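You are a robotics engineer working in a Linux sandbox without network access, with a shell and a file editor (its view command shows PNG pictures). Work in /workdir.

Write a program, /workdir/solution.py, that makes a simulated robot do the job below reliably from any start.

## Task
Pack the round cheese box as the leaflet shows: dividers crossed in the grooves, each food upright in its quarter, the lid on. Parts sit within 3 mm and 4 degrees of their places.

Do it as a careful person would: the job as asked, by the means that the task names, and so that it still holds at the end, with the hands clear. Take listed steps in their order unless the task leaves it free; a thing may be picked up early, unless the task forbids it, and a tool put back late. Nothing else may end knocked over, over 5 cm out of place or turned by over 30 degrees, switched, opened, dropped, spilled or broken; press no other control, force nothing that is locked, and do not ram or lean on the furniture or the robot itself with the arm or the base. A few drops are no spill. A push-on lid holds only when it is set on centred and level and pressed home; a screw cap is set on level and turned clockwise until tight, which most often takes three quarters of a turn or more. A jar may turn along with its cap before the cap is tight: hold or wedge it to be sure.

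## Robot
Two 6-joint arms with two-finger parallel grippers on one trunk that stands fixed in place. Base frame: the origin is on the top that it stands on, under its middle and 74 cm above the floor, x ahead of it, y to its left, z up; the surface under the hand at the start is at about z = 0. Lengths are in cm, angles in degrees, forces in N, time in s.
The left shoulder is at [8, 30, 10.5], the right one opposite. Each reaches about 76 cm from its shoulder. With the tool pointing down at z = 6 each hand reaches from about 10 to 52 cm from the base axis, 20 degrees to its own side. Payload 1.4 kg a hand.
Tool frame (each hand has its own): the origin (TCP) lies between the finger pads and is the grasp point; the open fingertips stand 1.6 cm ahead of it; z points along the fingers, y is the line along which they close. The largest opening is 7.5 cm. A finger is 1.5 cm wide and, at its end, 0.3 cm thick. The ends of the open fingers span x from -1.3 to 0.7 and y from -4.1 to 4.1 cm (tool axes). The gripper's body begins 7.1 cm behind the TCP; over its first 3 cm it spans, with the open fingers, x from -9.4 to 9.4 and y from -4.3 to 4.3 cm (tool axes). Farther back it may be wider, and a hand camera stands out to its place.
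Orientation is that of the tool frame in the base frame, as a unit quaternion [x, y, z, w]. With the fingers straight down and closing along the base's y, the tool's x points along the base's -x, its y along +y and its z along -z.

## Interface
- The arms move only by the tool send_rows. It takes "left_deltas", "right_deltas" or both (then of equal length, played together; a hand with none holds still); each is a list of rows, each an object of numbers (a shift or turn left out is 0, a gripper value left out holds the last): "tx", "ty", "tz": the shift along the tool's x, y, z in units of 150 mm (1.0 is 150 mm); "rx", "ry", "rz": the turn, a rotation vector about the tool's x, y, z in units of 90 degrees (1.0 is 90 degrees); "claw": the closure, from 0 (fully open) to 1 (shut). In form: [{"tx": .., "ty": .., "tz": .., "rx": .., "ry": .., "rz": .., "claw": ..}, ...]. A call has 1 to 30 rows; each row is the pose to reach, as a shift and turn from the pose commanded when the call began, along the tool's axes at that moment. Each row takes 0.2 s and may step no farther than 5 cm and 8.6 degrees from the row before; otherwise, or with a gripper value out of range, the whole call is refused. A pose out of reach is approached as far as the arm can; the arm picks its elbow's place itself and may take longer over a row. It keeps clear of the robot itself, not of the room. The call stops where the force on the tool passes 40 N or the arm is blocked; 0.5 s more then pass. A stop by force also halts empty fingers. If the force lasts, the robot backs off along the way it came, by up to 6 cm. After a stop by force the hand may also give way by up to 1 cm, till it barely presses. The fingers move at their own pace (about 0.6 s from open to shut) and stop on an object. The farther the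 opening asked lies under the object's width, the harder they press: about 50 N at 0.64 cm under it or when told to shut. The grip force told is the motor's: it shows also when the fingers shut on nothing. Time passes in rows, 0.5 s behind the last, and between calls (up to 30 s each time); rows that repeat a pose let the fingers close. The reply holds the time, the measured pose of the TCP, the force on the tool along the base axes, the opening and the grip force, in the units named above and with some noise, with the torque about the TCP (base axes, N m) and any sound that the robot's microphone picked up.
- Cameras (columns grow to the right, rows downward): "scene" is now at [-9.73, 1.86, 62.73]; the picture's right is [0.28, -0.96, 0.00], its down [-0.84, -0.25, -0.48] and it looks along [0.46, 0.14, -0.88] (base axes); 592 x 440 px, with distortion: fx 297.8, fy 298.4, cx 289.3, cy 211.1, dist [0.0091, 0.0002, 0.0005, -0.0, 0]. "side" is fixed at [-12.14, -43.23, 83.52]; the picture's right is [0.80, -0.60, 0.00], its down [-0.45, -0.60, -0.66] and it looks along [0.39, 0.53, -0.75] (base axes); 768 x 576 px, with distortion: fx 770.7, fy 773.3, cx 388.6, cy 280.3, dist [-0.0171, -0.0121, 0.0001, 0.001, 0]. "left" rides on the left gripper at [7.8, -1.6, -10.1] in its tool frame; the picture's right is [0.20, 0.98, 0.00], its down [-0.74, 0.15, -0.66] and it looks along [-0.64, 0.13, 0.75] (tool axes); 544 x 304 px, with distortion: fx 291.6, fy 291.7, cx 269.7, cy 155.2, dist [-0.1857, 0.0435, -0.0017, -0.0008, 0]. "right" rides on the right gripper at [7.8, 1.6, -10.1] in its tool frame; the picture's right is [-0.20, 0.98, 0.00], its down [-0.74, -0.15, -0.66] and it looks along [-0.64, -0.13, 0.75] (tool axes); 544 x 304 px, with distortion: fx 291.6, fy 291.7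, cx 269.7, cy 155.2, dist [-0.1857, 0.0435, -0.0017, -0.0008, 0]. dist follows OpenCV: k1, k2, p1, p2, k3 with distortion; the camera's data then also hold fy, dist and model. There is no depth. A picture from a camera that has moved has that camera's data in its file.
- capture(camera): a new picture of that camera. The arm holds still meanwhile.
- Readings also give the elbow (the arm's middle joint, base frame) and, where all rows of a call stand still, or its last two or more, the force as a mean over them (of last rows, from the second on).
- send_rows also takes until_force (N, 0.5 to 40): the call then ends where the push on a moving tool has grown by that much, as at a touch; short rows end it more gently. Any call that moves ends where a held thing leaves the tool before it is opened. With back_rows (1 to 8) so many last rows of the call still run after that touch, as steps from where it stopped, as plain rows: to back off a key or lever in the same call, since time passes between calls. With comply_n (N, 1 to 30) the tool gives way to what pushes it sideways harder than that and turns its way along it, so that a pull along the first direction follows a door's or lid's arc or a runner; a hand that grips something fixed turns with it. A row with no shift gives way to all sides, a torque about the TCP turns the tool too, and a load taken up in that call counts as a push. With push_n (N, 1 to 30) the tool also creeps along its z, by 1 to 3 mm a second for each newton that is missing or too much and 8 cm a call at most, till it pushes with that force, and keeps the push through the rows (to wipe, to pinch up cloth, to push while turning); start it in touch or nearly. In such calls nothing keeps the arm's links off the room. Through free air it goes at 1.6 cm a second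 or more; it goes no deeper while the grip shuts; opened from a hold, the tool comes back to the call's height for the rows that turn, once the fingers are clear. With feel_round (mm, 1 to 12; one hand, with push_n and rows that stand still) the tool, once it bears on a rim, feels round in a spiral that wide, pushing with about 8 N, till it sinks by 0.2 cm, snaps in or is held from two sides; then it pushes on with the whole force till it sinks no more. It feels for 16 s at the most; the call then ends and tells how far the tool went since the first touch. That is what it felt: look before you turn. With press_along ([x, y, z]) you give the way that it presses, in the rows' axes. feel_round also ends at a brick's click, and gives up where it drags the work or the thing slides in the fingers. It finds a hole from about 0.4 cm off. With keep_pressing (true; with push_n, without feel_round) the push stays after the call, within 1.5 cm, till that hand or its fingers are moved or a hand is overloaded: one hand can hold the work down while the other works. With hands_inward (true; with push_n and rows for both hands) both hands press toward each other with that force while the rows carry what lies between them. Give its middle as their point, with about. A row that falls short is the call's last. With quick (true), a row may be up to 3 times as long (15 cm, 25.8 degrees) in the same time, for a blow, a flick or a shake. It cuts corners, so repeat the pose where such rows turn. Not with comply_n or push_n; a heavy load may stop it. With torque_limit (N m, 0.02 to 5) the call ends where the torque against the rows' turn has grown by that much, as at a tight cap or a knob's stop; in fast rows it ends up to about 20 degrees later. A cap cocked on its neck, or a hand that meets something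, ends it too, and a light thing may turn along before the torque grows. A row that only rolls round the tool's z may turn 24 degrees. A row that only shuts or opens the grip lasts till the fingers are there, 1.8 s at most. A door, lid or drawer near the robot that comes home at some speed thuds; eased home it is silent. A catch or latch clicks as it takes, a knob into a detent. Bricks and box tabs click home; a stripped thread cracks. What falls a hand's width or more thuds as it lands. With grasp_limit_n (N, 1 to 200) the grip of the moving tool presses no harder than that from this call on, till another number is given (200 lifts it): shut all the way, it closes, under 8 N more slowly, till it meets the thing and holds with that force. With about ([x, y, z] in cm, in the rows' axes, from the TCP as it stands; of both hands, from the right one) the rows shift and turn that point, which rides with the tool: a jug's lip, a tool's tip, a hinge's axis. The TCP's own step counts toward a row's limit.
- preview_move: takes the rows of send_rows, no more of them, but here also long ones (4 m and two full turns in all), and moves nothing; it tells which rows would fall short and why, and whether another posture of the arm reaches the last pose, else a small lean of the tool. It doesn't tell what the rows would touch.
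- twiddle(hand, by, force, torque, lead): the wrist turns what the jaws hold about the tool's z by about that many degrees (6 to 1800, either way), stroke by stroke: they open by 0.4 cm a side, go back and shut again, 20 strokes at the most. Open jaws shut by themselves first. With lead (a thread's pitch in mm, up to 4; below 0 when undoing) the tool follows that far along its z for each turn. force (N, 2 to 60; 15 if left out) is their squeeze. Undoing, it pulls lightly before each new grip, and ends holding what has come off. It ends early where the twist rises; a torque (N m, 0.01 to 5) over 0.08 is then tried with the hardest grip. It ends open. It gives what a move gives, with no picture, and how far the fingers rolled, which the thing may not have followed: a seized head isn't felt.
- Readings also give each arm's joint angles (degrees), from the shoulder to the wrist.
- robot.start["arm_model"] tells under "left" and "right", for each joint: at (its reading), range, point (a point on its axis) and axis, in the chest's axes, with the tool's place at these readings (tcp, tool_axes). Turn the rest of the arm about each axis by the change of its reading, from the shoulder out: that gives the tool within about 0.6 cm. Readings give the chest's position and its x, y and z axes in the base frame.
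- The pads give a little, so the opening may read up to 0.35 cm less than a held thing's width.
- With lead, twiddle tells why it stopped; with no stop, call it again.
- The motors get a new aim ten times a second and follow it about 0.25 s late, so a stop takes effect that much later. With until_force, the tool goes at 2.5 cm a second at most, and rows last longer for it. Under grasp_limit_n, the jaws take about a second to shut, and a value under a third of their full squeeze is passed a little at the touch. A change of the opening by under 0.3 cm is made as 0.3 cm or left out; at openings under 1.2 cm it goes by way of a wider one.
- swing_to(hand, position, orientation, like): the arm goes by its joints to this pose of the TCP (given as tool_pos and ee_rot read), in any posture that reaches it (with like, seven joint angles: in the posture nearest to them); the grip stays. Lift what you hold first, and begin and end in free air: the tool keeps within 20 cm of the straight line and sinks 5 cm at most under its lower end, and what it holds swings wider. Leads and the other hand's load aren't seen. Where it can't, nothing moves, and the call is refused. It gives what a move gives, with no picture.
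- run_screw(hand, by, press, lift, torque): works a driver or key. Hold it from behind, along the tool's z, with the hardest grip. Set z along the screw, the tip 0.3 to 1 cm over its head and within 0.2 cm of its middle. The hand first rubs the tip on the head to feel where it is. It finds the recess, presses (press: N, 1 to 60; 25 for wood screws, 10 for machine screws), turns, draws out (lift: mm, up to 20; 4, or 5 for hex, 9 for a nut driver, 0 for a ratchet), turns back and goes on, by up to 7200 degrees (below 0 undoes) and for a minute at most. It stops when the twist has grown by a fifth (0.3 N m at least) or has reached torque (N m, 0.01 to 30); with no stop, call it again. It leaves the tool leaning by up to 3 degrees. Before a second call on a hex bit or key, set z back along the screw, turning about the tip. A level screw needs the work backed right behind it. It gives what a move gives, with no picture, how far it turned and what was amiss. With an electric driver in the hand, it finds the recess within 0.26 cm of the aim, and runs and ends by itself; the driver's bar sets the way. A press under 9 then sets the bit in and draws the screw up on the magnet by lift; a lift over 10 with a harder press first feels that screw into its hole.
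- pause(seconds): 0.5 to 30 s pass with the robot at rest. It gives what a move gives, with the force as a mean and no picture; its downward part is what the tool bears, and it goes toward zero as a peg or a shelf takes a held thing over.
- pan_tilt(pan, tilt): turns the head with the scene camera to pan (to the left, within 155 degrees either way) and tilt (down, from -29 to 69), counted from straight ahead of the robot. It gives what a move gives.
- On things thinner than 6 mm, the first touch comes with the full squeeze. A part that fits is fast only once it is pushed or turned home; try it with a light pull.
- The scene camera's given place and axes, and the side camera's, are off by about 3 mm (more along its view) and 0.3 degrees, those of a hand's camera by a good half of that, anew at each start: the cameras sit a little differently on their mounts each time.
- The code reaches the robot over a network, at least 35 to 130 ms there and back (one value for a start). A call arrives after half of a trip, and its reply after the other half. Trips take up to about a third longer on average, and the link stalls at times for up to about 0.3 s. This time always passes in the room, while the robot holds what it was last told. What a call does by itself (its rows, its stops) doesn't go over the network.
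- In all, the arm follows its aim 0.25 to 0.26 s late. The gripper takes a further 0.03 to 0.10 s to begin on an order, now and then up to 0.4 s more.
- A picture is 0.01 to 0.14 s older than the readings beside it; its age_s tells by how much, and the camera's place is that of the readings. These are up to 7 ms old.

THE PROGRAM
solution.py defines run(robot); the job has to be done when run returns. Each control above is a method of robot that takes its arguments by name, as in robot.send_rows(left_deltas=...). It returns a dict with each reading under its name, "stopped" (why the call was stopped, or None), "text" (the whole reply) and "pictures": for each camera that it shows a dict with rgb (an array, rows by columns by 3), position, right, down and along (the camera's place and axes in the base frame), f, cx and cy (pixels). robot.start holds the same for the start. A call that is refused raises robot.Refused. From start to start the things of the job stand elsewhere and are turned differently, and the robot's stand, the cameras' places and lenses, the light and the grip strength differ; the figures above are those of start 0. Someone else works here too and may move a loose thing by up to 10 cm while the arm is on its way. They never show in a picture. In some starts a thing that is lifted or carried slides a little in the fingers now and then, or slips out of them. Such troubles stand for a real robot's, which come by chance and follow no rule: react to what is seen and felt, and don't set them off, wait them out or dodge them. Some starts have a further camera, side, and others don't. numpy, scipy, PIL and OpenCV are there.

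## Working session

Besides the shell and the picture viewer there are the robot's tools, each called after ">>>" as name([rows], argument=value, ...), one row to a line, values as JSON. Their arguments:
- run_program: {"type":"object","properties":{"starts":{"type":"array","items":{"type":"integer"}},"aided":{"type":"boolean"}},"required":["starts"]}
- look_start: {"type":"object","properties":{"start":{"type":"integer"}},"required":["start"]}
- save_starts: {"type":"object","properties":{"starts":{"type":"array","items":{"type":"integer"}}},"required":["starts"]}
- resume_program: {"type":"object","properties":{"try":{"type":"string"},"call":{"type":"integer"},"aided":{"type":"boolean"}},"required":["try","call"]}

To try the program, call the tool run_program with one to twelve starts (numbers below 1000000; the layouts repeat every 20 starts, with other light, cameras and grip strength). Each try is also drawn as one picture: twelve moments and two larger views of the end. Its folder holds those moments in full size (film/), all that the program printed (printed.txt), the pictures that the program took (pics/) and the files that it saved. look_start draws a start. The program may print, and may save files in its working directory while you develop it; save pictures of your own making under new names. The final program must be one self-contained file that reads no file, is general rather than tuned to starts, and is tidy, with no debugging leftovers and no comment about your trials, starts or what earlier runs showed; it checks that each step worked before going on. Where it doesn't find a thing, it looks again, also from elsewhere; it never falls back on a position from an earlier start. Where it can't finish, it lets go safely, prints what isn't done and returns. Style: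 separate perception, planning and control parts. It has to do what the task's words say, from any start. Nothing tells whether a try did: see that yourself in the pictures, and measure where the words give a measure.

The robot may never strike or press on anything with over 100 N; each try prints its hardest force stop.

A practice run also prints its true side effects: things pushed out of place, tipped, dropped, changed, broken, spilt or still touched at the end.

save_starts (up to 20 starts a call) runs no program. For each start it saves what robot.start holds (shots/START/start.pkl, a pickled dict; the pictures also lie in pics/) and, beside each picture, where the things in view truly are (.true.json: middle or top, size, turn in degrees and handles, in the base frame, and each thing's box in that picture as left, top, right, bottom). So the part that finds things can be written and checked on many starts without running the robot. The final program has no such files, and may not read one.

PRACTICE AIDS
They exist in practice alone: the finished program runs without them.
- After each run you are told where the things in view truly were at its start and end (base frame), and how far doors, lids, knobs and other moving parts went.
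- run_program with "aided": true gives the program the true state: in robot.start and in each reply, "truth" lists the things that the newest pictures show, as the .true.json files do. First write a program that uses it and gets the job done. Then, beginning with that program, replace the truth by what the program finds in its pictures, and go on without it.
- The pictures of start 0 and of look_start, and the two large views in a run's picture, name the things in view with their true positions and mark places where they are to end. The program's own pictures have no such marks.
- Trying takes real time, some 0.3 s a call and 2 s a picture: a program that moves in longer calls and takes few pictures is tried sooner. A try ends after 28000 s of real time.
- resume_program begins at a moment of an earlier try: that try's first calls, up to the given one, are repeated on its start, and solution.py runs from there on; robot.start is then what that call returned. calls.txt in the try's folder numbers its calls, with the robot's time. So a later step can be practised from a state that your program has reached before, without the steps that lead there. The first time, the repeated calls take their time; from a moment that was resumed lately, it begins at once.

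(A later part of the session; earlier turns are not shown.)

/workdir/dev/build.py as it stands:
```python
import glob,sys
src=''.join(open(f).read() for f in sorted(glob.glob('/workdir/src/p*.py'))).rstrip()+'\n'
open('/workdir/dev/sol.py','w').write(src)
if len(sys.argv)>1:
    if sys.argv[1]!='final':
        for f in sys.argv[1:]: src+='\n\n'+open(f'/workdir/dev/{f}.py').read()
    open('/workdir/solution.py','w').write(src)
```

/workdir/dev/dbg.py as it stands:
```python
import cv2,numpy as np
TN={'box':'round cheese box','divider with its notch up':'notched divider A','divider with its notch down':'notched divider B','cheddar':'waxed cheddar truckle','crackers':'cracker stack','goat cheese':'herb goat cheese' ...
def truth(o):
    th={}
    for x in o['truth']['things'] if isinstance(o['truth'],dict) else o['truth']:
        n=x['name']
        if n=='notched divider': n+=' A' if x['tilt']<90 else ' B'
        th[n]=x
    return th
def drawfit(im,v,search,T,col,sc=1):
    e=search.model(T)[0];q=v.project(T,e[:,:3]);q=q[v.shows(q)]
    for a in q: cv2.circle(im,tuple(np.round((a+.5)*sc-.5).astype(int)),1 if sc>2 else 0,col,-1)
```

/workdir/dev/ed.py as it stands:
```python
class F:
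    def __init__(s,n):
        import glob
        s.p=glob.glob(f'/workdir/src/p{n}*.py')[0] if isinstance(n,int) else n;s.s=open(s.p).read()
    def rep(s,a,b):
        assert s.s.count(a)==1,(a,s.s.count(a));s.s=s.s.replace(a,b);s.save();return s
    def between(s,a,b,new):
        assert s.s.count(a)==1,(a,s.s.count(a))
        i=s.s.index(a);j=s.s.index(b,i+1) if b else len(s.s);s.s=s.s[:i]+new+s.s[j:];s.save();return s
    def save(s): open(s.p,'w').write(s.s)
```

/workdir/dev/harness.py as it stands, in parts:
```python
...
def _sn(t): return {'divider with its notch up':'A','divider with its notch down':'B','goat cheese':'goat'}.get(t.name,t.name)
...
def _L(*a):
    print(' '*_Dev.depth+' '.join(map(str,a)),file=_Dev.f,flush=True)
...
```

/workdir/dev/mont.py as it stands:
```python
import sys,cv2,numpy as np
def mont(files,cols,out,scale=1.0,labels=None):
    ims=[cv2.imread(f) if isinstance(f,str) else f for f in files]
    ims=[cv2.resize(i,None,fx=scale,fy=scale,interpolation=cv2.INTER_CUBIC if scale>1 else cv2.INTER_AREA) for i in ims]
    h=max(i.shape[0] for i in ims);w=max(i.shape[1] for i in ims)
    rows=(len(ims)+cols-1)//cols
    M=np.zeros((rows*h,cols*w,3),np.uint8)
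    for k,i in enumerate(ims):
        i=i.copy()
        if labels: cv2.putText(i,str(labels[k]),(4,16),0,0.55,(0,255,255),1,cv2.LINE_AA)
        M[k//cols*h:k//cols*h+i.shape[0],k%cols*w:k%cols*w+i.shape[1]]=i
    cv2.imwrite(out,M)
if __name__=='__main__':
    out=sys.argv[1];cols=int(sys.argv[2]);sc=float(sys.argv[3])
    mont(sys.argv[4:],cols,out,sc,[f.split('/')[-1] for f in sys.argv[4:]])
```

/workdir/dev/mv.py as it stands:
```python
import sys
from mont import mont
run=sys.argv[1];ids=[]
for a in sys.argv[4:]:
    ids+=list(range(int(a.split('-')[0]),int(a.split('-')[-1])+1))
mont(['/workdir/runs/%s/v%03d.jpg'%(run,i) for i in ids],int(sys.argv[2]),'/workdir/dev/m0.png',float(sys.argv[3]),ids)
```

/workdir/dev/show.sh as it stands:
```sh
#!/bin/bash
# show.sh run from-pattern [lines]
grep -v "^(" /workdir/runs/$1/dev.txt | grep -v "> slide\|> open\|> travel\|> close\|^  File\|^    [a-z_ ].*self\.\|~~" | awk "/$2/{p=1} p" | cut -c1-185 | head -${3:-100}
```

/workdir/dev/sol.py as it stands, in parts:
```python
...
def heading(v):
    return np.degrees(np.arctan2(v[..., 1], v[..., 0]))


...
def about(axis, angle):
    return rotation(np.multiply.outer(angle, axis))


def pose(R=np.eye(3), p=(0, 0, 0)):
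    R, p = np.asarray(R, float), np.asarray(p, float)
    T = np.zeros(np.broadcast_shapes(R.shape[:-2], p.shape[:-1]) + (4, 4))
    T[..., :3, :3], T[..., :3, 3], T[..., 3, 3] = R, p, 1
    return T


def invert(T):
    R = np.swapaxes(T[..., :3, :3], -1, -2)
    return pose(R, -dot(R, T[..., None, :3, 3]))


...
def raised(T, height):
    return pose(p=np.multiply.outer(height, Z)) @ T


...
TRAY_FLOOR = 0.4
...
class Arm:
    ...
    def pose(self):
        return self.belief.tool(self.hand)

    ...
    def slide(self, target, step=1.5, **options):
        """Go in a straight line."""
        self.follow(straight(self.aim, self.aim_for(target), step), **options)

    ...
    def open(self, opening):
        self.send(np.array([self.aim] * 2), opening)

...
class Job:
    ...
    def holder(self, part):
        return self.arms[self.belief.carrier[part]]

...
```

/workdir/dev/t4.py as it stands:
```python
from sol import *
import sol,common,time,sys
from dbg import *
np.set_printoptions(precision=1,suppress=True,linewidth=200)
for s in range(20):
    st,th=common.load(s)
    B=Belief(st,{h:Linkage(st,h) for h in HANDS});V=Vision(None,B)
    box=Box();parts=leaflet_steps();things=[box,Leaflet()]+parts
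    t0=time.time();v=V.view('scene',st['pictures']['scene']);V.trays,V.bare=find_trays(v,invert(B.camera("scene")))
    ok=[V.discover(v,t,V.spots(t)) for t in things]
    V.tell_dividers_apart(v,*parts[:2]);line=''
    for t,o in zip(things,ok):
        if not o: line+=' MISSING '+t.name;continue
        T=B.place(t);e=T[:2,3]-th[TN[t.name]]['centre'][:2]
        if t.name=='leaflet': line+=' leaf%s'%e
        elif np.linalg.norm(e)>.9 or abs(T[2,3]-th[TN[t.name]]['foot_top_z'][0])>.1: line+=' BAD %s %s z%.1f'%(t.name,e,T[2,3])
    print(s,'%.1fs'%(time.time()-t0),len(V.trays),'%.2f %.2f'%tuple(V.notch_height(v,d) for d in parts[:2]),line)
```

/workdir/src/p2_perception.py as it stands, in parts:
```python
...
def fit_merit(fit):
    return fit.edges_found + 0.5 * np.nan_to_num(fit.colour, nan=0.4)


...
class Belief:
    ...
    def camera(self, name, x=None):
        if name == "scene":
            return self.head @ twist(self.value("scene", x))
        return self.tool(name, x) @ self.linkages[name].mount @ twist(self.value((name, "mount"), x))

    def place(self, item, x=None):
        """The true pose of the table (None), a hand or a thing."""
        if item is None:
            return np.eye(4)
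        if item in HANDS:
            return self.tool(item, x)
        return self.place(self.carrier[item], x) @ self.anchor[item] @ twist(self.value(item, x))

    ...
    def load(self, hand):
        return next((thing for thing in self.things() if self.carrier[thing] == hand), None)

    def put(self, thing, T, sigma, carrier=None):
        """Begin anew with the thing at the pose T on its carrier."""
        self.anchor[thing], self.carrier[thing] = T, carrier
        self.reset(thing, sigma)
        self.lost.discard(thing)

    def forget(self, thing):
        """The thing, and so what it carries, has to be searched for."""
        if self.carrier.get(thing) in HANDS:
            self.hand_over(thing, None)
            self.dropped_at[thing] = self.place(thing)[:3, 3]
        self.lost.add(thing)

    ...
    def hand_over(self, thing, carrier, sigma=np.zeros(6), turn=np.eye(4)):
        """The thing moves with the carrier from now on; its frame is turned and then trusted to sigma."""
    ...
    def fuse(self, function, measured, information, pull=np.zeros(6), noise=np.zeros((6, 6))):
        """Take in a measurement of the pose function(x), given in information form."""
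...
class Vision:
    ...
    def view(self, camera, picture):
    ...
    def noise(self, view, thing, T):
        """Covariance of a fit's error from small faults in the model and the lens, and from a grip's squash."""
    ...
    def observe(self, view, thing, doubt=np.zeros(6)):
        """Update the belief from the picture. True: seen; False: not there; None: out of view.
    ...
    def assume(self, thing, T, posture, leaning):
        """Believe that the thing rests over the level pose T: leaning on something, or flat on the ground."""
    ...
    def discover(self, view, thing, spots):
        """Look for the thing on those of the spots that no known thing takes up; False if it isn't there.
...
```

```bash
cd /workdir/dev; python - <<'E'
from ed import F
f=F(2)
f.between('    def assume(self, thing, T, posture, leaning):','    def discover(','''    def assume(self, thing, T, posture, leaning):
        """Believe that the thing is in this posture on T: leaning as T does, or else level on the ground."""
        belief, spot = self.belief, (float(T[0, 3]), float(T[1, 3]))
        if not isinstance(thing, Part):
            z, z_sigma = 0, 0.02
        elif any(cv2.pointPolygonTest(tray, spot, True) > 1 for tray in self.trays):
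            z, z_sigma = TRAY_FLOOR, 0.03
        else:
            z, z_sigma = TRAY_FLOOR / 2, TRAY_FLOOR / 2
        yaw, yaw_sigma = heading(T[:, 0]), 4 if len(posture.yaws) > 1 else 0.01
        if isinstance(thing, Box):
            yaw = heading(belief.place(thing)[:, 0]) if thing in belief.carrier else -90
        if leaning:
            belief.put(thing, T, posture.lean)
        else:
            belief.put(thing, pose(about(Z, yaw), (*spot, z)), [0.6, 0.6, z_sigma, 0.1, 0.1, yaw_sigma])
        belief.hand_over(thing, None, turn=posture.pose)

''')
f.rep('''options.append((fit_merit(fit) + odds, fit, (T, posture, leaning)))''','''options.append((fit_merit(fit) + odds, invert(world) @ fit.pose, posture, leaning))''')
f.between('''        if options:
''','    def notch_height','''        if not options:
            return False
        _, T, posture, leaning = max(options, key=lambda option: option[0])
        self.assume(thing, T @ invert(posture.pose), posture, leaning)
        if not self.observe(view, thing):
            belief.forget(thing)
        return thing not in belief.lost

''')
f.rep('''        self.take_in(view, thing, fit)
        return True

    def take_in(self, view, thing, fit):
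        belief = self.belief
        belief.fuse(lambda x: invert(belief.camera(view.camera, x)) @ belief.place(thing, x),
                    fit.pose, fit.information, fit.pull, self.noise(view, thing, fit.pose))
''','''        belief.fuse(lambda x: invert(belief.camera(view.camera, x)) @ belief.place(thing, x),
                    fit.pose, fit.information, fit.pull, self.noise(view, thing, fit.pose))
        return True
''')
E
python build.py; timeout 550 python t4.py
```

```text
0 5.2s 2 0.39 -0.44  leaf[-9.1  0.5] MISSING lid
1 4.4s 3 0.12 -0.25  leaf[-9.2  0.2] BAD divider with its notch down [ 0.5 -0.3] z0.2 BAD lid [ 0.5 -0.1] z0.3
2 4.1s 2 0.31 -0.46  leaf[-9.2  0.1] MISSING lid
3 5.0s 2 0.33 -0.44  leaf[-9.1  0.1] BAD divider with its notch down [ 0.6 -0. ] z0.2
4 4.5s 2 0.40 -0.49  leaf[-9.6  0.2] MISSING lid
5 5.2s 3 0.24 -0.36  leaf[-9.5  0.4] BAD divider with its notch down [0.1 0.3] z0.2
6 4.5s 2 0.26 -0.30  leaf[-9.2  0.2]
7 4.5s 2 0.26 -0.52  leaf[-9.4  1. ] BAD lid [0.2 1.2] z0.3
8 4.7s 3 0.19 -0.37  leaf[-9.2 -1. ]
9 5.0s 3 0.27 -0.35  leaf[-9.1  0.3]
10 5.3s 2 0.34 -0.39  leaf[-9.1 -0.2] BAD lid [0.6 0.2] z0.3
11 5.2s 2 0.33 -0.39  leaf[-9.1 -0.4] MISSING lid
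12 4.7s 2 0.31 -0.33  leaf[-9.  -0.3] BAD lid [ 0.6 -0.2] z0.2
13 5.4s 3 0.34 -0.32  leaf[-9.6  0.4] MISSING lid
14 4.9s 2 0.40 -0.47  leaf[-9.5 -0.5] MISSING lid
15 5.3s 3 0.33 -0.44  leaf[-9.9 -0.6]
16 4.5s 2 0.26 -0.40  leaf[-9.1  0.3] BAD divider with its notch down [0.9 0.4] z0.2 BAD lid [0.3 0.5] z0.3
17 5.0s 2 0.30 -0.32  leaf[-9.3  0.3]
18 4.6s 2 0.18 -0.31  leaf[-8.9 -0. ] MISSING lid
19 4.6s 2 0.25 -0.34  leaf[-9.6 -0.3] BAD lid [-0.1  0.5] z0.3
```

```bash
cd /workdir/dev; cat > x7.py <<'E'
_ch=Job.check_hold
def _ch2(self,part,*also):
    B=self.belief
    if not hasattr(self,'_todo'):
        self._rnd=np.random.default_rng(int(abs(B.reading['left'][0,3])*1000))
        self._todo={self.dividers[self._rnd.integers(2)],*[self.foods[k] for k in self._rnd.permutation(4)[:2]]}
        if self._rnd.random()<.5: self._todo.add(self.lid)
    if part in self._todo:
        self._todo.discard(part);arm=self.holder(part)
        if part in self.foods: arm.slide(raised(arm.pose,1.5)@pose(about(Y,-self._rnd.choice([45,55]))))
        elif part in self.dividers: arm.slide(arm.pose@pose(about(Z,self._rnd.choice([-1,1])*self._rnd.choice([8,20]))))
        else: arm.slide(pose(p=np.r_[self._rnd.uniform(-2,2,2),0])@arm.pose)
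        _L('SABOTAGE',_sn(part));arm.open(arm.span+.8)
    return _ch(self,part,*also)
Job.check_hold=_ch2
E
python build.py harness x7
```

```text
(no output)
```

>>> run_program(starts=[60,63,67], aided=true)

```text
start 60: the program ran to its end; ended at 642 s after 306 calls; force stops 0; side effects: none; picture: runs/014_start60/film.png
truly, at the start (base frame, cm): round cheese box middle [28.3, 14.6, 2.8], turned -62.0 degrees; notched divider middle [35.5, -11.7, 2.6], turned -90.0 degrees; notched divider middle [40.0, -11.7, 2.6], turned -90.0 degrees; waxed cheddar truckle middle [19.3, -16.6, 2.3], turned -90.0 degrees; cracker stack middle [19.3, -6.6, 2.5], turned -90.0 degrees; herb goat cheese middle [28.0, -16.6, 2.2], turned -90.0 degrees; fig chutney jar middle [28.0, -6.6, 2.6], turned -90.0 degrees; round box lid middle [29.3, 42.5, 2.4], turned -91.0 degrees; lid tray middle [29.3, 42.5, 0.6], turned -91.0 degrees; picnic cheese box leaflet middle [56.8, 14.6, 13.3], turned -93.0 degrees; picnic tray middle [28.8, -11.6, 1.0], turned -90.0 degrees
truly, at the end (base frame, cm): round cheese box middle [28.3, 14.7, 2.8], turned -62.0 degrees; notched divider middle [28.3, 14.7, 2.7], turned -62.0 degrees; notched divider middle [28.3, 14.6, 2.7], turned -152.0 degrees; waxed cheddar truckle middle [32.6, 13.3, 2.4], turned -37.0 degrees; cracker stack middle [29.7, 19.1, 2.6], turned 121.0 degrees; herb goat cheese middle [23.9, 15.9, 2.3], turned -123.0 degrees; fig chutney jar middle [27.0, 10.4, 2.7], turned -65.0 degrees; round box lid middle [28.2, 14.7, 6.4], turned -142.0 degrees; green napkin middle [17.9, 84.6, 2.0], its own corners [[8.5, 80.9, 0.1], [13.8, 91.7, 0.1], [15.7, 88.2, 2.9], [27.3, 74.1, 0.1]], 25%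 lying open; picnic tray middle [28.8, -11.6, 1.0], turned -90.0 degrees
Setback: the divider with its notch up slipped out
Setback: the crackers slipped out
Setback: the goat cheese slipped out
Setback: the lid slipped out
A 0.04/0.01/0.1 B 0.03/-0.06/0.1 ch 0.29/0.00/0.0 cr 0.04/0.00/0.0 go 0.07/0.01/0.0 ja 0.16/0.01/0.0 ch 0.11/-0.00/0.0 li 0.25/0.14/0.4 t642 cpu96 pics103 calls306

start 63: the program ran to its end; ended at 605 s after 301 calls; force stops 0; side effects: none; picture: runs/014_start63/film.png
truly, at the start (base frame, cm): round cheese box middle [30.7, 10.2, 2.8], turned -94.0 degrees; notched divider middle [39.7, -17.1, 2.6], turned -91.0 degrees; notched divider middle [44.2, -17.2, 2.6], turned -91.0 degrees; waxed cheddar truckle middle [23.4, -21.8, 2.3], turned -91.0 degrees; cracker stack middle [23.6, -11.8, 2.5], turned -91.0 degrees; herb goat cheese middle [32.1, -22.0, 2.2], turned -91.0 degrees; fig chutney jar middle [32.3, -12.0, 2.6], turned -91.0 degrees; round box lid middle [33.1, 34.8, 2.4], turned -88.0 degrees; lid tray middle [33.1, 34.8, 0.6], turned -88.0 degrees; picnic tray middle [33.0, -17.0, 1.0], turned -91.0 degrees; picnic cheese box leaflet middle [59.8, 11.6, 13.3], turned -90.0 degrees
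truly, at the end (base frame, cm): round cheese box middle [30.7, 10.2, 2.8], turned -94.0 degrees; notched divider middle [30.6, 10.2, 2.7], turned -94.0 degrees; notched divider middle [30.7, 10.2, 2.7], turned -4.0 degrees; waxed cheddar truckle middle [33.6, 6.7, 2.4], turned -15.0 degrees; cracker stack middle [34.1, 13.1, 2.6], turned 16.0 degrees; herb goat cheese middle [27.6, 13.7, 2.3], turned -40.0 degrees; fig chutney jar middle [27.2, 7.3, 2.7], turned -112.0 degrees; round box lid middle [30.7, 10.2, 6.4], turned -141.0 degrees; picnic tray middle [33.0, -17.0, 1.0], turned -91.0 degrees; green napkin middle [22.9, 79.6, 2.0], its own corners [[13.5, 75.9, 0.1], [18.8, 86.7, 0.1], [20.7, 83.2, 2.9], [32.3, 69.1, 0.1]], 25% lying open
Setback: the divider with its notch up is not home
Setback: the divider with its notch down slipped out
Setback: the goat cheese slipped out
Setback: the jar slipped out
Setback: the lid slipped out
A 0.07/0.02/0.1 B 0.06/0.04/0.3 ch 0.11/0.00/0.0 cr 0.09/0.00/0.0 go 0.24/0.01/0.0 ja 0.13/0.01/0.0 li 0.08/0.10/0.4 t604 cpu95 pics104 calls301

start 67: the program ran to its end; ended at 437 s after 113 calls; force stops 0; side effects: none; picture: runs/014_start67/film.png
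truly, at the start (base frame, cm): round cheese box middle [27.7, 30.7, 2.8], turned -101.0 degrees; notched divider middle [34.2, 6.4, 2.6], turned -92.0 degrees; notched divider middle [38.7, 6.3, 2.6], turned -92.0 degrees; waxed cheddar truckle middle [17.9, 1.9, 2.3], turned -92.0 degrees; cracker stack middle [18.1, 11.9, 2.5], turned -92.0 degrees; herb goat cheese middle [26.5, 1.6, 2.2], turned -92.0 degrees; fig chutney jar middle [26.8, 11.6, 2.6], turned -92.0 degrees; round box lid middle [29.0, 54.7, 2.4], turned -86.0 degrees; picnic cheese box leaflet middle [54.7, 27.9, 13.3], turned -91.0 degrees; picnic tray middle [27.5, 6.6, 1.0], turned -92.0 degrees; lid tray middle [29.0, 54.7, 0.6], turned -86.0 degrees
truly, at the end (base frame, cm): round cheese box middle [27.7, 30.7, 2.8], turned -101.0 degrees; notched divider middle [31.0, 6.3, 0.6], turned -92.0 degrees; notched divider middle [38.7, 6.3, 2.6], turned -92.0 degrees; waxed cheddar truckle middle [17.9, 1.9, 2.3], turned -92.0 degrees; cracker stack middle [18.1, 11.9, 2.5], turned -92.0 degrees; herb goat cheese middle [26.5, 1.6, 2.2], turned -92.0 degrees; fig chutney jar middle [26.8, 11.6, 2.6], turned -92.0 degrees; round box lid middle [29.0, 54.7, 2.4], turned -86.0 degrees; lid tray middle [29.0, 54.7, 0.6], turned -86.0 degrees; green napkin middle [17.9, 99.6, 2.0], its own corners [[8.5, 95.9, 0.1], [13.8, 106.7, 0.1], [15.7, 103.2, 2.9], [27.3, 89.1, 0.1]], 25% lying open
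Setback: the divider with its notch up slipped out
Setback: the divider with its notch up is not where it seemed to be
Setback: the divider with its notch up is not where it seemed to be
Setback: the divider with its notch up is not where it seemed to be
Setback: the divider with its notch up is not where it seemed to be
Setback: the divider with its notch up is not where it seemed to be
Setback: the divider with its notch up is not where it seemed to be
Setback: the divider with its notch up is not where it seemed to be
Setback: the divider with its notch up is not where it seemed to be
Setback: the divider with its notch up is not where it seemed to be
Setback: the divider with its notch up is not where it seemed to be
Setback: the divider with its notch up is not where it seemed to be
Setback: the divider with its notch up is not where it seemed to be
Setback: the divider with its notch up is not where it seemed to be
Not done: divider with its notch up, divider with its notch down, cheddar, crackers, goat cheese, jar, lid
 t437 cpu90 pics36 calls113
```

```bash
cd /workdir/runs; for r in 014_start60 014_start63; do echo == $r; grep "SABOT\|DISCOVER\|SETBACK\|pass_on\|examine\|set_aside\|> take" $r/dev.txt | tail -n +10 | cut -c1-170; done; echo; cd ../dev; ./show.sh 014_start67 SABOT 45
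```

```text
== 014_start60
   > take A left [-3.28 0.00 3.75]y0.0 p25.0 r0.0  4.792012800349355
  SABOTAGE A
  SETBACK the divider with its notch up slipped out
    DISCOVER A [36.54 -11.66 2.60][0.00 0.00 1.00] est [27.36 -5.16 2.56] tilt0.1 yaw-35.1 err [0.90 0.83 -1.60] tilt0
   > examine A
      DISCOVER A [35.39 -11.26 3.96][0.01 0.00 1.00] est [26.46 -5.99 3.92] tilt0.6 yaw-34.8 err [0.01 0.02 -0.24] tilt0
   > take A left [-3.28 0.00 3.75]y0.0 p25.0 r0.0  4.070778068586442
   > take B right [-3.75 0.00 3.80]y0.0 p20.0 r0.0  4.84527127146705
   > take cheddar left [0.25 0.00 3.92]y0.0 p20.0 r0.0  4.674014114794026
   > take crackers left [-1.08 0.00 4.20]y0.0 p25.0 r0.0  4.338148262780803
  SABOTAGE crackers
  SETBACK the crackers slipped out
    DISCOVER crackers [18.48 -5.34 2.56][0.42 -0.91 -0.00] est [13.33 -18.19 2.54] tilt90.1 err [0.13 0.08 0.05] tilt90
   > examine crackers
      DISCOVER crackers [18.38 -5.06 2.56][-0.41 0.91 -0.00] est [13.03 -18.14 2.55] tilt89.9 err [-0.17 0.13 0.06] tilt90
   > take crackers right [-0.69 0.00 1.62]y180.0 p60.0 r180.0  5.623251557268572
  > pass_on crackers
   > take crackers left [-1.08 0.00 4.20]y0.0 p25.0 r0.0  7
   > take goat left [-1.08 0.00 3.65]y0.0 p25.0 r0.0  4.915340846987664
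  SABOTAGE goat
  SETBACK the goat cheese slipped out
    DISCOVER goat [32.91 -28.56 1.88][-0.00 0.00 1.00] est [40.56 -16.31 1.83] tilt0.1 err [0.18 0.17 0.08] tilt180
   > examine goat
      DISCOVER goat [32.87 -28.51 1.68][-0.02 0.02 1.00] est [40.49 -16.32 1.63] tilt1.7 err [0.12 0.17 -0.12] tilt180
   > take goat right [-1.20 0.00 3.59]y0.0 p30.0 r0.0  5.3467211126409655
   > take jar right [-0.95 0.00 4.47]y0.0 p20.0 r0.0  4.113963925868824
   > take cheddar left [0.39 0.00 3.97]y0.0 p15.0 r0.0  4.563283826626993
   > take lid left [-0.41 0.00 3.67]y0.0 p15.0 r0.0  5.012478615505707
  SABOTAGE lid
  SETBACK the lid slipped out
    DISCOVER lid [29.67 42.52 2.40][-0.00 -0.00 1.00] est [-23.78 14.08 2.39] tilt0.0 err [-0.04 -0.08 -0.00] tilt0
   > examine lid
      DISCOVER lid [29.47 42.58 2.42][0.00 -0.00 1.00] est [-23.92 13.94 2.42] tilt0.0 err [-0.19 -0.23 0.02] tilt0
   > take lid left [-0.41 0.00 3.67]y0.0 p15.0 r0.0  4.945899332845408
== 014_start63
   > take A right [-3.01 0.00 3.85]y0.0 p15.0 r0.0  4.793547075109176
    SETBACK the divider with its notch up is not home
   > take A left [2.79 0.00 3.85]y0.0 p15.0 r0.0  5.510354545848379
   > take B right [-3.40 0.00 3.69]y0.0 p30.0 r0.0  4.834559845658262
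  SABOTAGE B
  SETBACK the divider with its notch down slipped out
    DISCOVER B [45.69 -16.88 3.07][-0.23 0.08 0.97] est [25.92 16.83 3.08] tilt13.9 yaw-13.4 err [-0.72 0.73 -6.04] tilt170
   > examine B
      DISCOVER B [46.36 -17.61 1.68][-0.88 0.42 0.22] est [26.60 17.55 1.69] tilt77.4 yaw-19.6 err [-0.04 1.46 -7.42] tilt170
   > take B right [-2.80 1.14 2.20]y30.0 p0.0 r-90.0  5.8731977193915625
  > pass_on B
   > take B left [-3.88 0.00 3.75]y0.0 p25.0 r0.0  7
   > take cheddar left [-0.92 0.00 3.73]y0.0 p35.0 r0.0  4.676703239205777
   > take crackers left [0.25 0.00 4.25]y0.0 p20.0 r0.0  4.323355816277696
   > take goat right [-1.20 0.00 3.59]y0.0 p30.0 r0.0  4.908721582331956
  SABOTAGE goat
  SETBACK the goat cheese slipped out
    DISCOVER goat [35.44 -21.53 2.15][0.00 -0.00 1.00] est [31.26 6.91 2.18] tilt0.1 err [0.05 0.23 -0.05] tilt0
   > examine goat
      DISCOVER goat [35.25 -21.52 2.15][0.00 -0.00 1.00] est [31.26 6.72 2.18] tilt0.1 err [0.05 0.05 -0.05] tilt0
   > take goat right [-1.20 0.00 3.59]y0.0 p30.0 r0.0  4.899982975742389
   > take jar right [-0.95 0.00 4.47]y0.0 p20.0 r0.0  4.114020861496704
  SABOTAGE jar
  SETBACK the jar slipped out
    DISCOVER jar [36.23 -11.39 2.54][0.00 -0.00 1.00] est [21.08 7.02 2.56] tilt0.1 err [0.00 0.25 -0.07] tilt0
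   > examine jar
      DISCOVER jar [36.03 -11.35 2.54][0.00 -0.00 1.00] est [21.06 6.82 2.57] tilt0.1 err [-0.02 0.05 -0.06] tilt0
   > take jar right [-1.08 0.00 4.42]y0.0 p25.0 r0.0  4.124211892156107
   > take lid left [-0.55 0.00 3.62]y0.0 p20.0 r0.0  4.970230521414345
  SABOTAGE lid
  SETBACK the lid slipped out
    DISCOVER lid [32.13 34.30 2.40][-0.00 0.00 1.00] est [-24.22 -0.21 2.37] tilt0.1 err [0.03 -0.05 -0.00] tilt0
   > examine lid
      DISCOVER lid [32.04 34.31 2.41][0.00 -0.00 1.00] est [-24.21 -0.29 2.39] tilt0.1 err [0.03 -0.13 0.02] tilt0
   > take lid left [-0.41 0.00 3.67]y0.0 p15.0 r0.0  4.94961009912094

  SABOTAGE A
   #33 t79 l 2 rows  0.84 rd [34.39 4.72 10.85]y-82.8 p13.3 r-5.3 F [-3 2 -1] w 1.23 0.1  
  SETBACK the divider with its notch up slipped out
> work
 > withdraw
 > survey
   #34 t84 l 22 rows   rd [36.87 52.10 12.71]y16.2 p15.3 r-3.4 F [4 3 1] w 1.23 0.0  
   #35 t89 l 22 rows   rd [-5.33 66.66 14.82]y108.5 p17.9 r-1.0 F [2 -2 1] w 1.23 0.1  
  PIC 11 scene #36
    DISCOVER A [30.76 6.40 1.30][-1.00 0.03 0.00] est [23.48 7.62 1.31] tilt90.0 yaw9.7 err [0.87 -3.17 -8.10] tilt2
 > pack A
  > pick A
   > examine A
     #37 t97 l 23 rows  0.0 rd [36.58 44.81 13.01]y45.9 p15.0 r-0.2 F [3 1 1] w 7.46 0.1  
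     #38 t102 l 23 rows  0.0 rd [24.99 7.46 11.43]y-13.5 p12.8 r0.5 F [2 -1 1] w 7.46 0.0  
    PIC 12 left #39
      DISCOVER A False False
    SETBACK the divider with its notch up is not where it seemed to be
> work
 > withdraw
 > survey
   #40 t110 l 23 rows   rd [35.62 47.47 13.22]y49.3 p15.3 r-0.0 F [3 0 1] w 7.46 0.0  
   #41 t115 l 23 rows   rd [-5.17 66.91 14.93]y108.0 p17.6 r-1.0 F [0 1 1] w 7.46 0.0  
  PIC 13 scene #42
    DISCOVER A [30.75 6.39 1.30][-1.00 0.03 -0.00] est [23.48 7.60 1.31] tilt90.0 yaw9.6 err [0.86 -3.17 -8.10] tilt2
 > pack A
  > pick A
   > examine A
     #43 t123 l 23 rows  0.0 rd [36.77 44.70 12.89]y45.2 p14.6 r0.1 F [7 3 2] w 7.46 0.1  
     #44 t128 l 23 rows  0.0 rd [25.03 7.52 11.28]y-13.9 p12.4 r0.9 F [-0 0 0] w 7.46 0.0  
    PIC 14 left #45
      DISCOVER A False False
    SETBACK the divider with its notch up is not where it seemed to be
> work
 > withdraw
 > survey
   #46 t136 l 23 rows   rd [35.54 47.69 13.08]y49.2 p15.1 r0.2 F [-5 -5 -4] w 7.46 0.1  
   #47 t141 l 23 rows   rd [-5.15 66.92 14.92]y107.8 p17.6 r-0.5 F [1 -1 -1] w 7.46 0.0  
  PIC 15 scene #48
    DISCOVER A [30.75 6.38 1.30][-1.00 0.03 -0.00] est [23.48 7.59 1.31] tilt90.0 yaw9.7 err [0.86 -3.16 -8.10] tilt2
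 > pack A
  > pick A
   > examine A
     #49 t150 l 24 rows  0.0 rd [37.97 43.18 12.98]y48.3 p15.0 r0.2 F [2 2 1] w 7.46 0.1  
     #50 t155 l 23 rows  0.0 rd [25.12 6.59 11.33]y-3.6 p12.8 r1.2 F [2 -1 0] w 7.46 0.0  
```

```bash
cd /workdir/dev; python mv.py 014_start67 2 1.0 11 12; grep -n "PIC\|DISCOVER goat\|SABOTAGE goat" ../runs/014_start60/dev.txt | grep -A6 -B4 "SABOTAGE goat" | cut -c1-100
```

```text
433:   PIC 55 left #162
448:   PIC 56 left #167
457:    PIC 57 left #169
461:    PIC 58 left #171
478:  SABOTAGE goat
489:  PIC 59 scene #182
490:    DISCOVER goat [32.91 -28.56 1.88][-0.00 0.00 1.00] est [40.56 -16.31 1.83] tilt0.1 err [0.18
496:    PIC 60 right #184
497:      DISCOVER goat [32.87 -28.51 1.68][-0.02 0.02 1.00] est [40.49 -16.32 1.63] tilt1.7 err [0.
500:    PIC 61 right #186
505:    PIC 62 right #188
```

View /workdir/dev/m0.png

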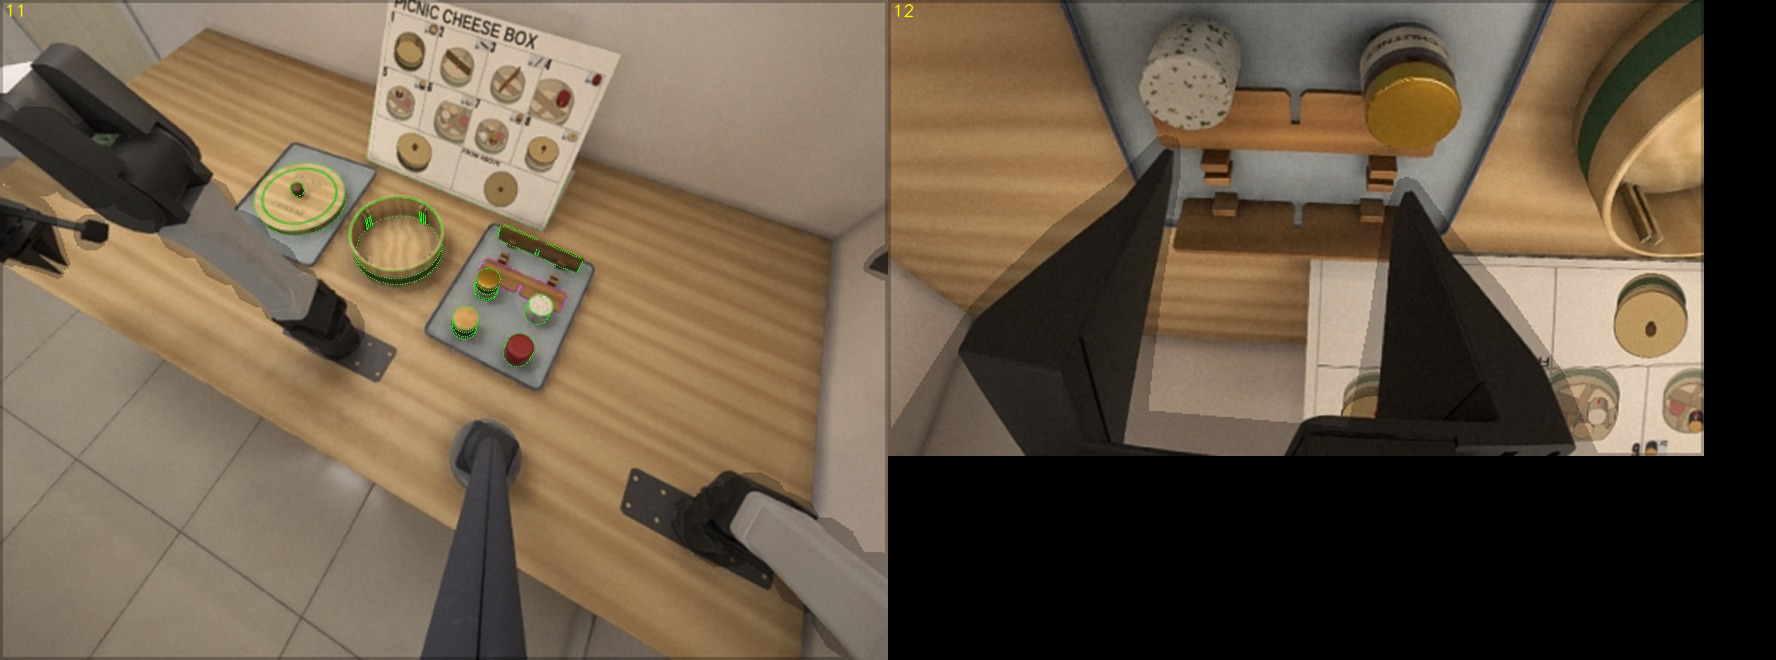

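```bash
cd /workdir/dev; python - <<'E'
import pickle,cv2,numpy as np
log=pickle.load(open('/workdir/runs/014_start60/log.pkl','rb'))
ims=[]
for c in (169,171,184,186,188,190):
    o=log[c][2]
    if 'pictures' in o and o['pictures']:
        p=list(o['pictures'].values())[0];ims.append(p['rgb'][::-1,::-1,::-1])
print(len(ims))
while len(ims)%2: ims.append(0*ims[0])
im=np.vstack([np.hstack(ims[i:i+2]) for i in range(0,len(ims),2)])
cv2.imwrite('m0.png',cv2.resize(im,None,fx=1.6,fy=1.6,interpolation=cv2.INTER_CUBIC))
for x in log[-1][2]['truth']: print(x['name'],x['tilt'])
for c in (169,184):
  for x in log[c][2]['truth']:
    if 'goat' in x['name']: print(x)
E
```

```text
6
round cheese box 0
notched divider 0
notched divider 180
waxed cheddar truckle 0
cracker stack 0
herb goat cheese 180
fig chutney jar 0
round box lid 0Traceback (most recent call last):
  File "<stdin>", line 12, in <module>
KeyError: 'tilt'
```

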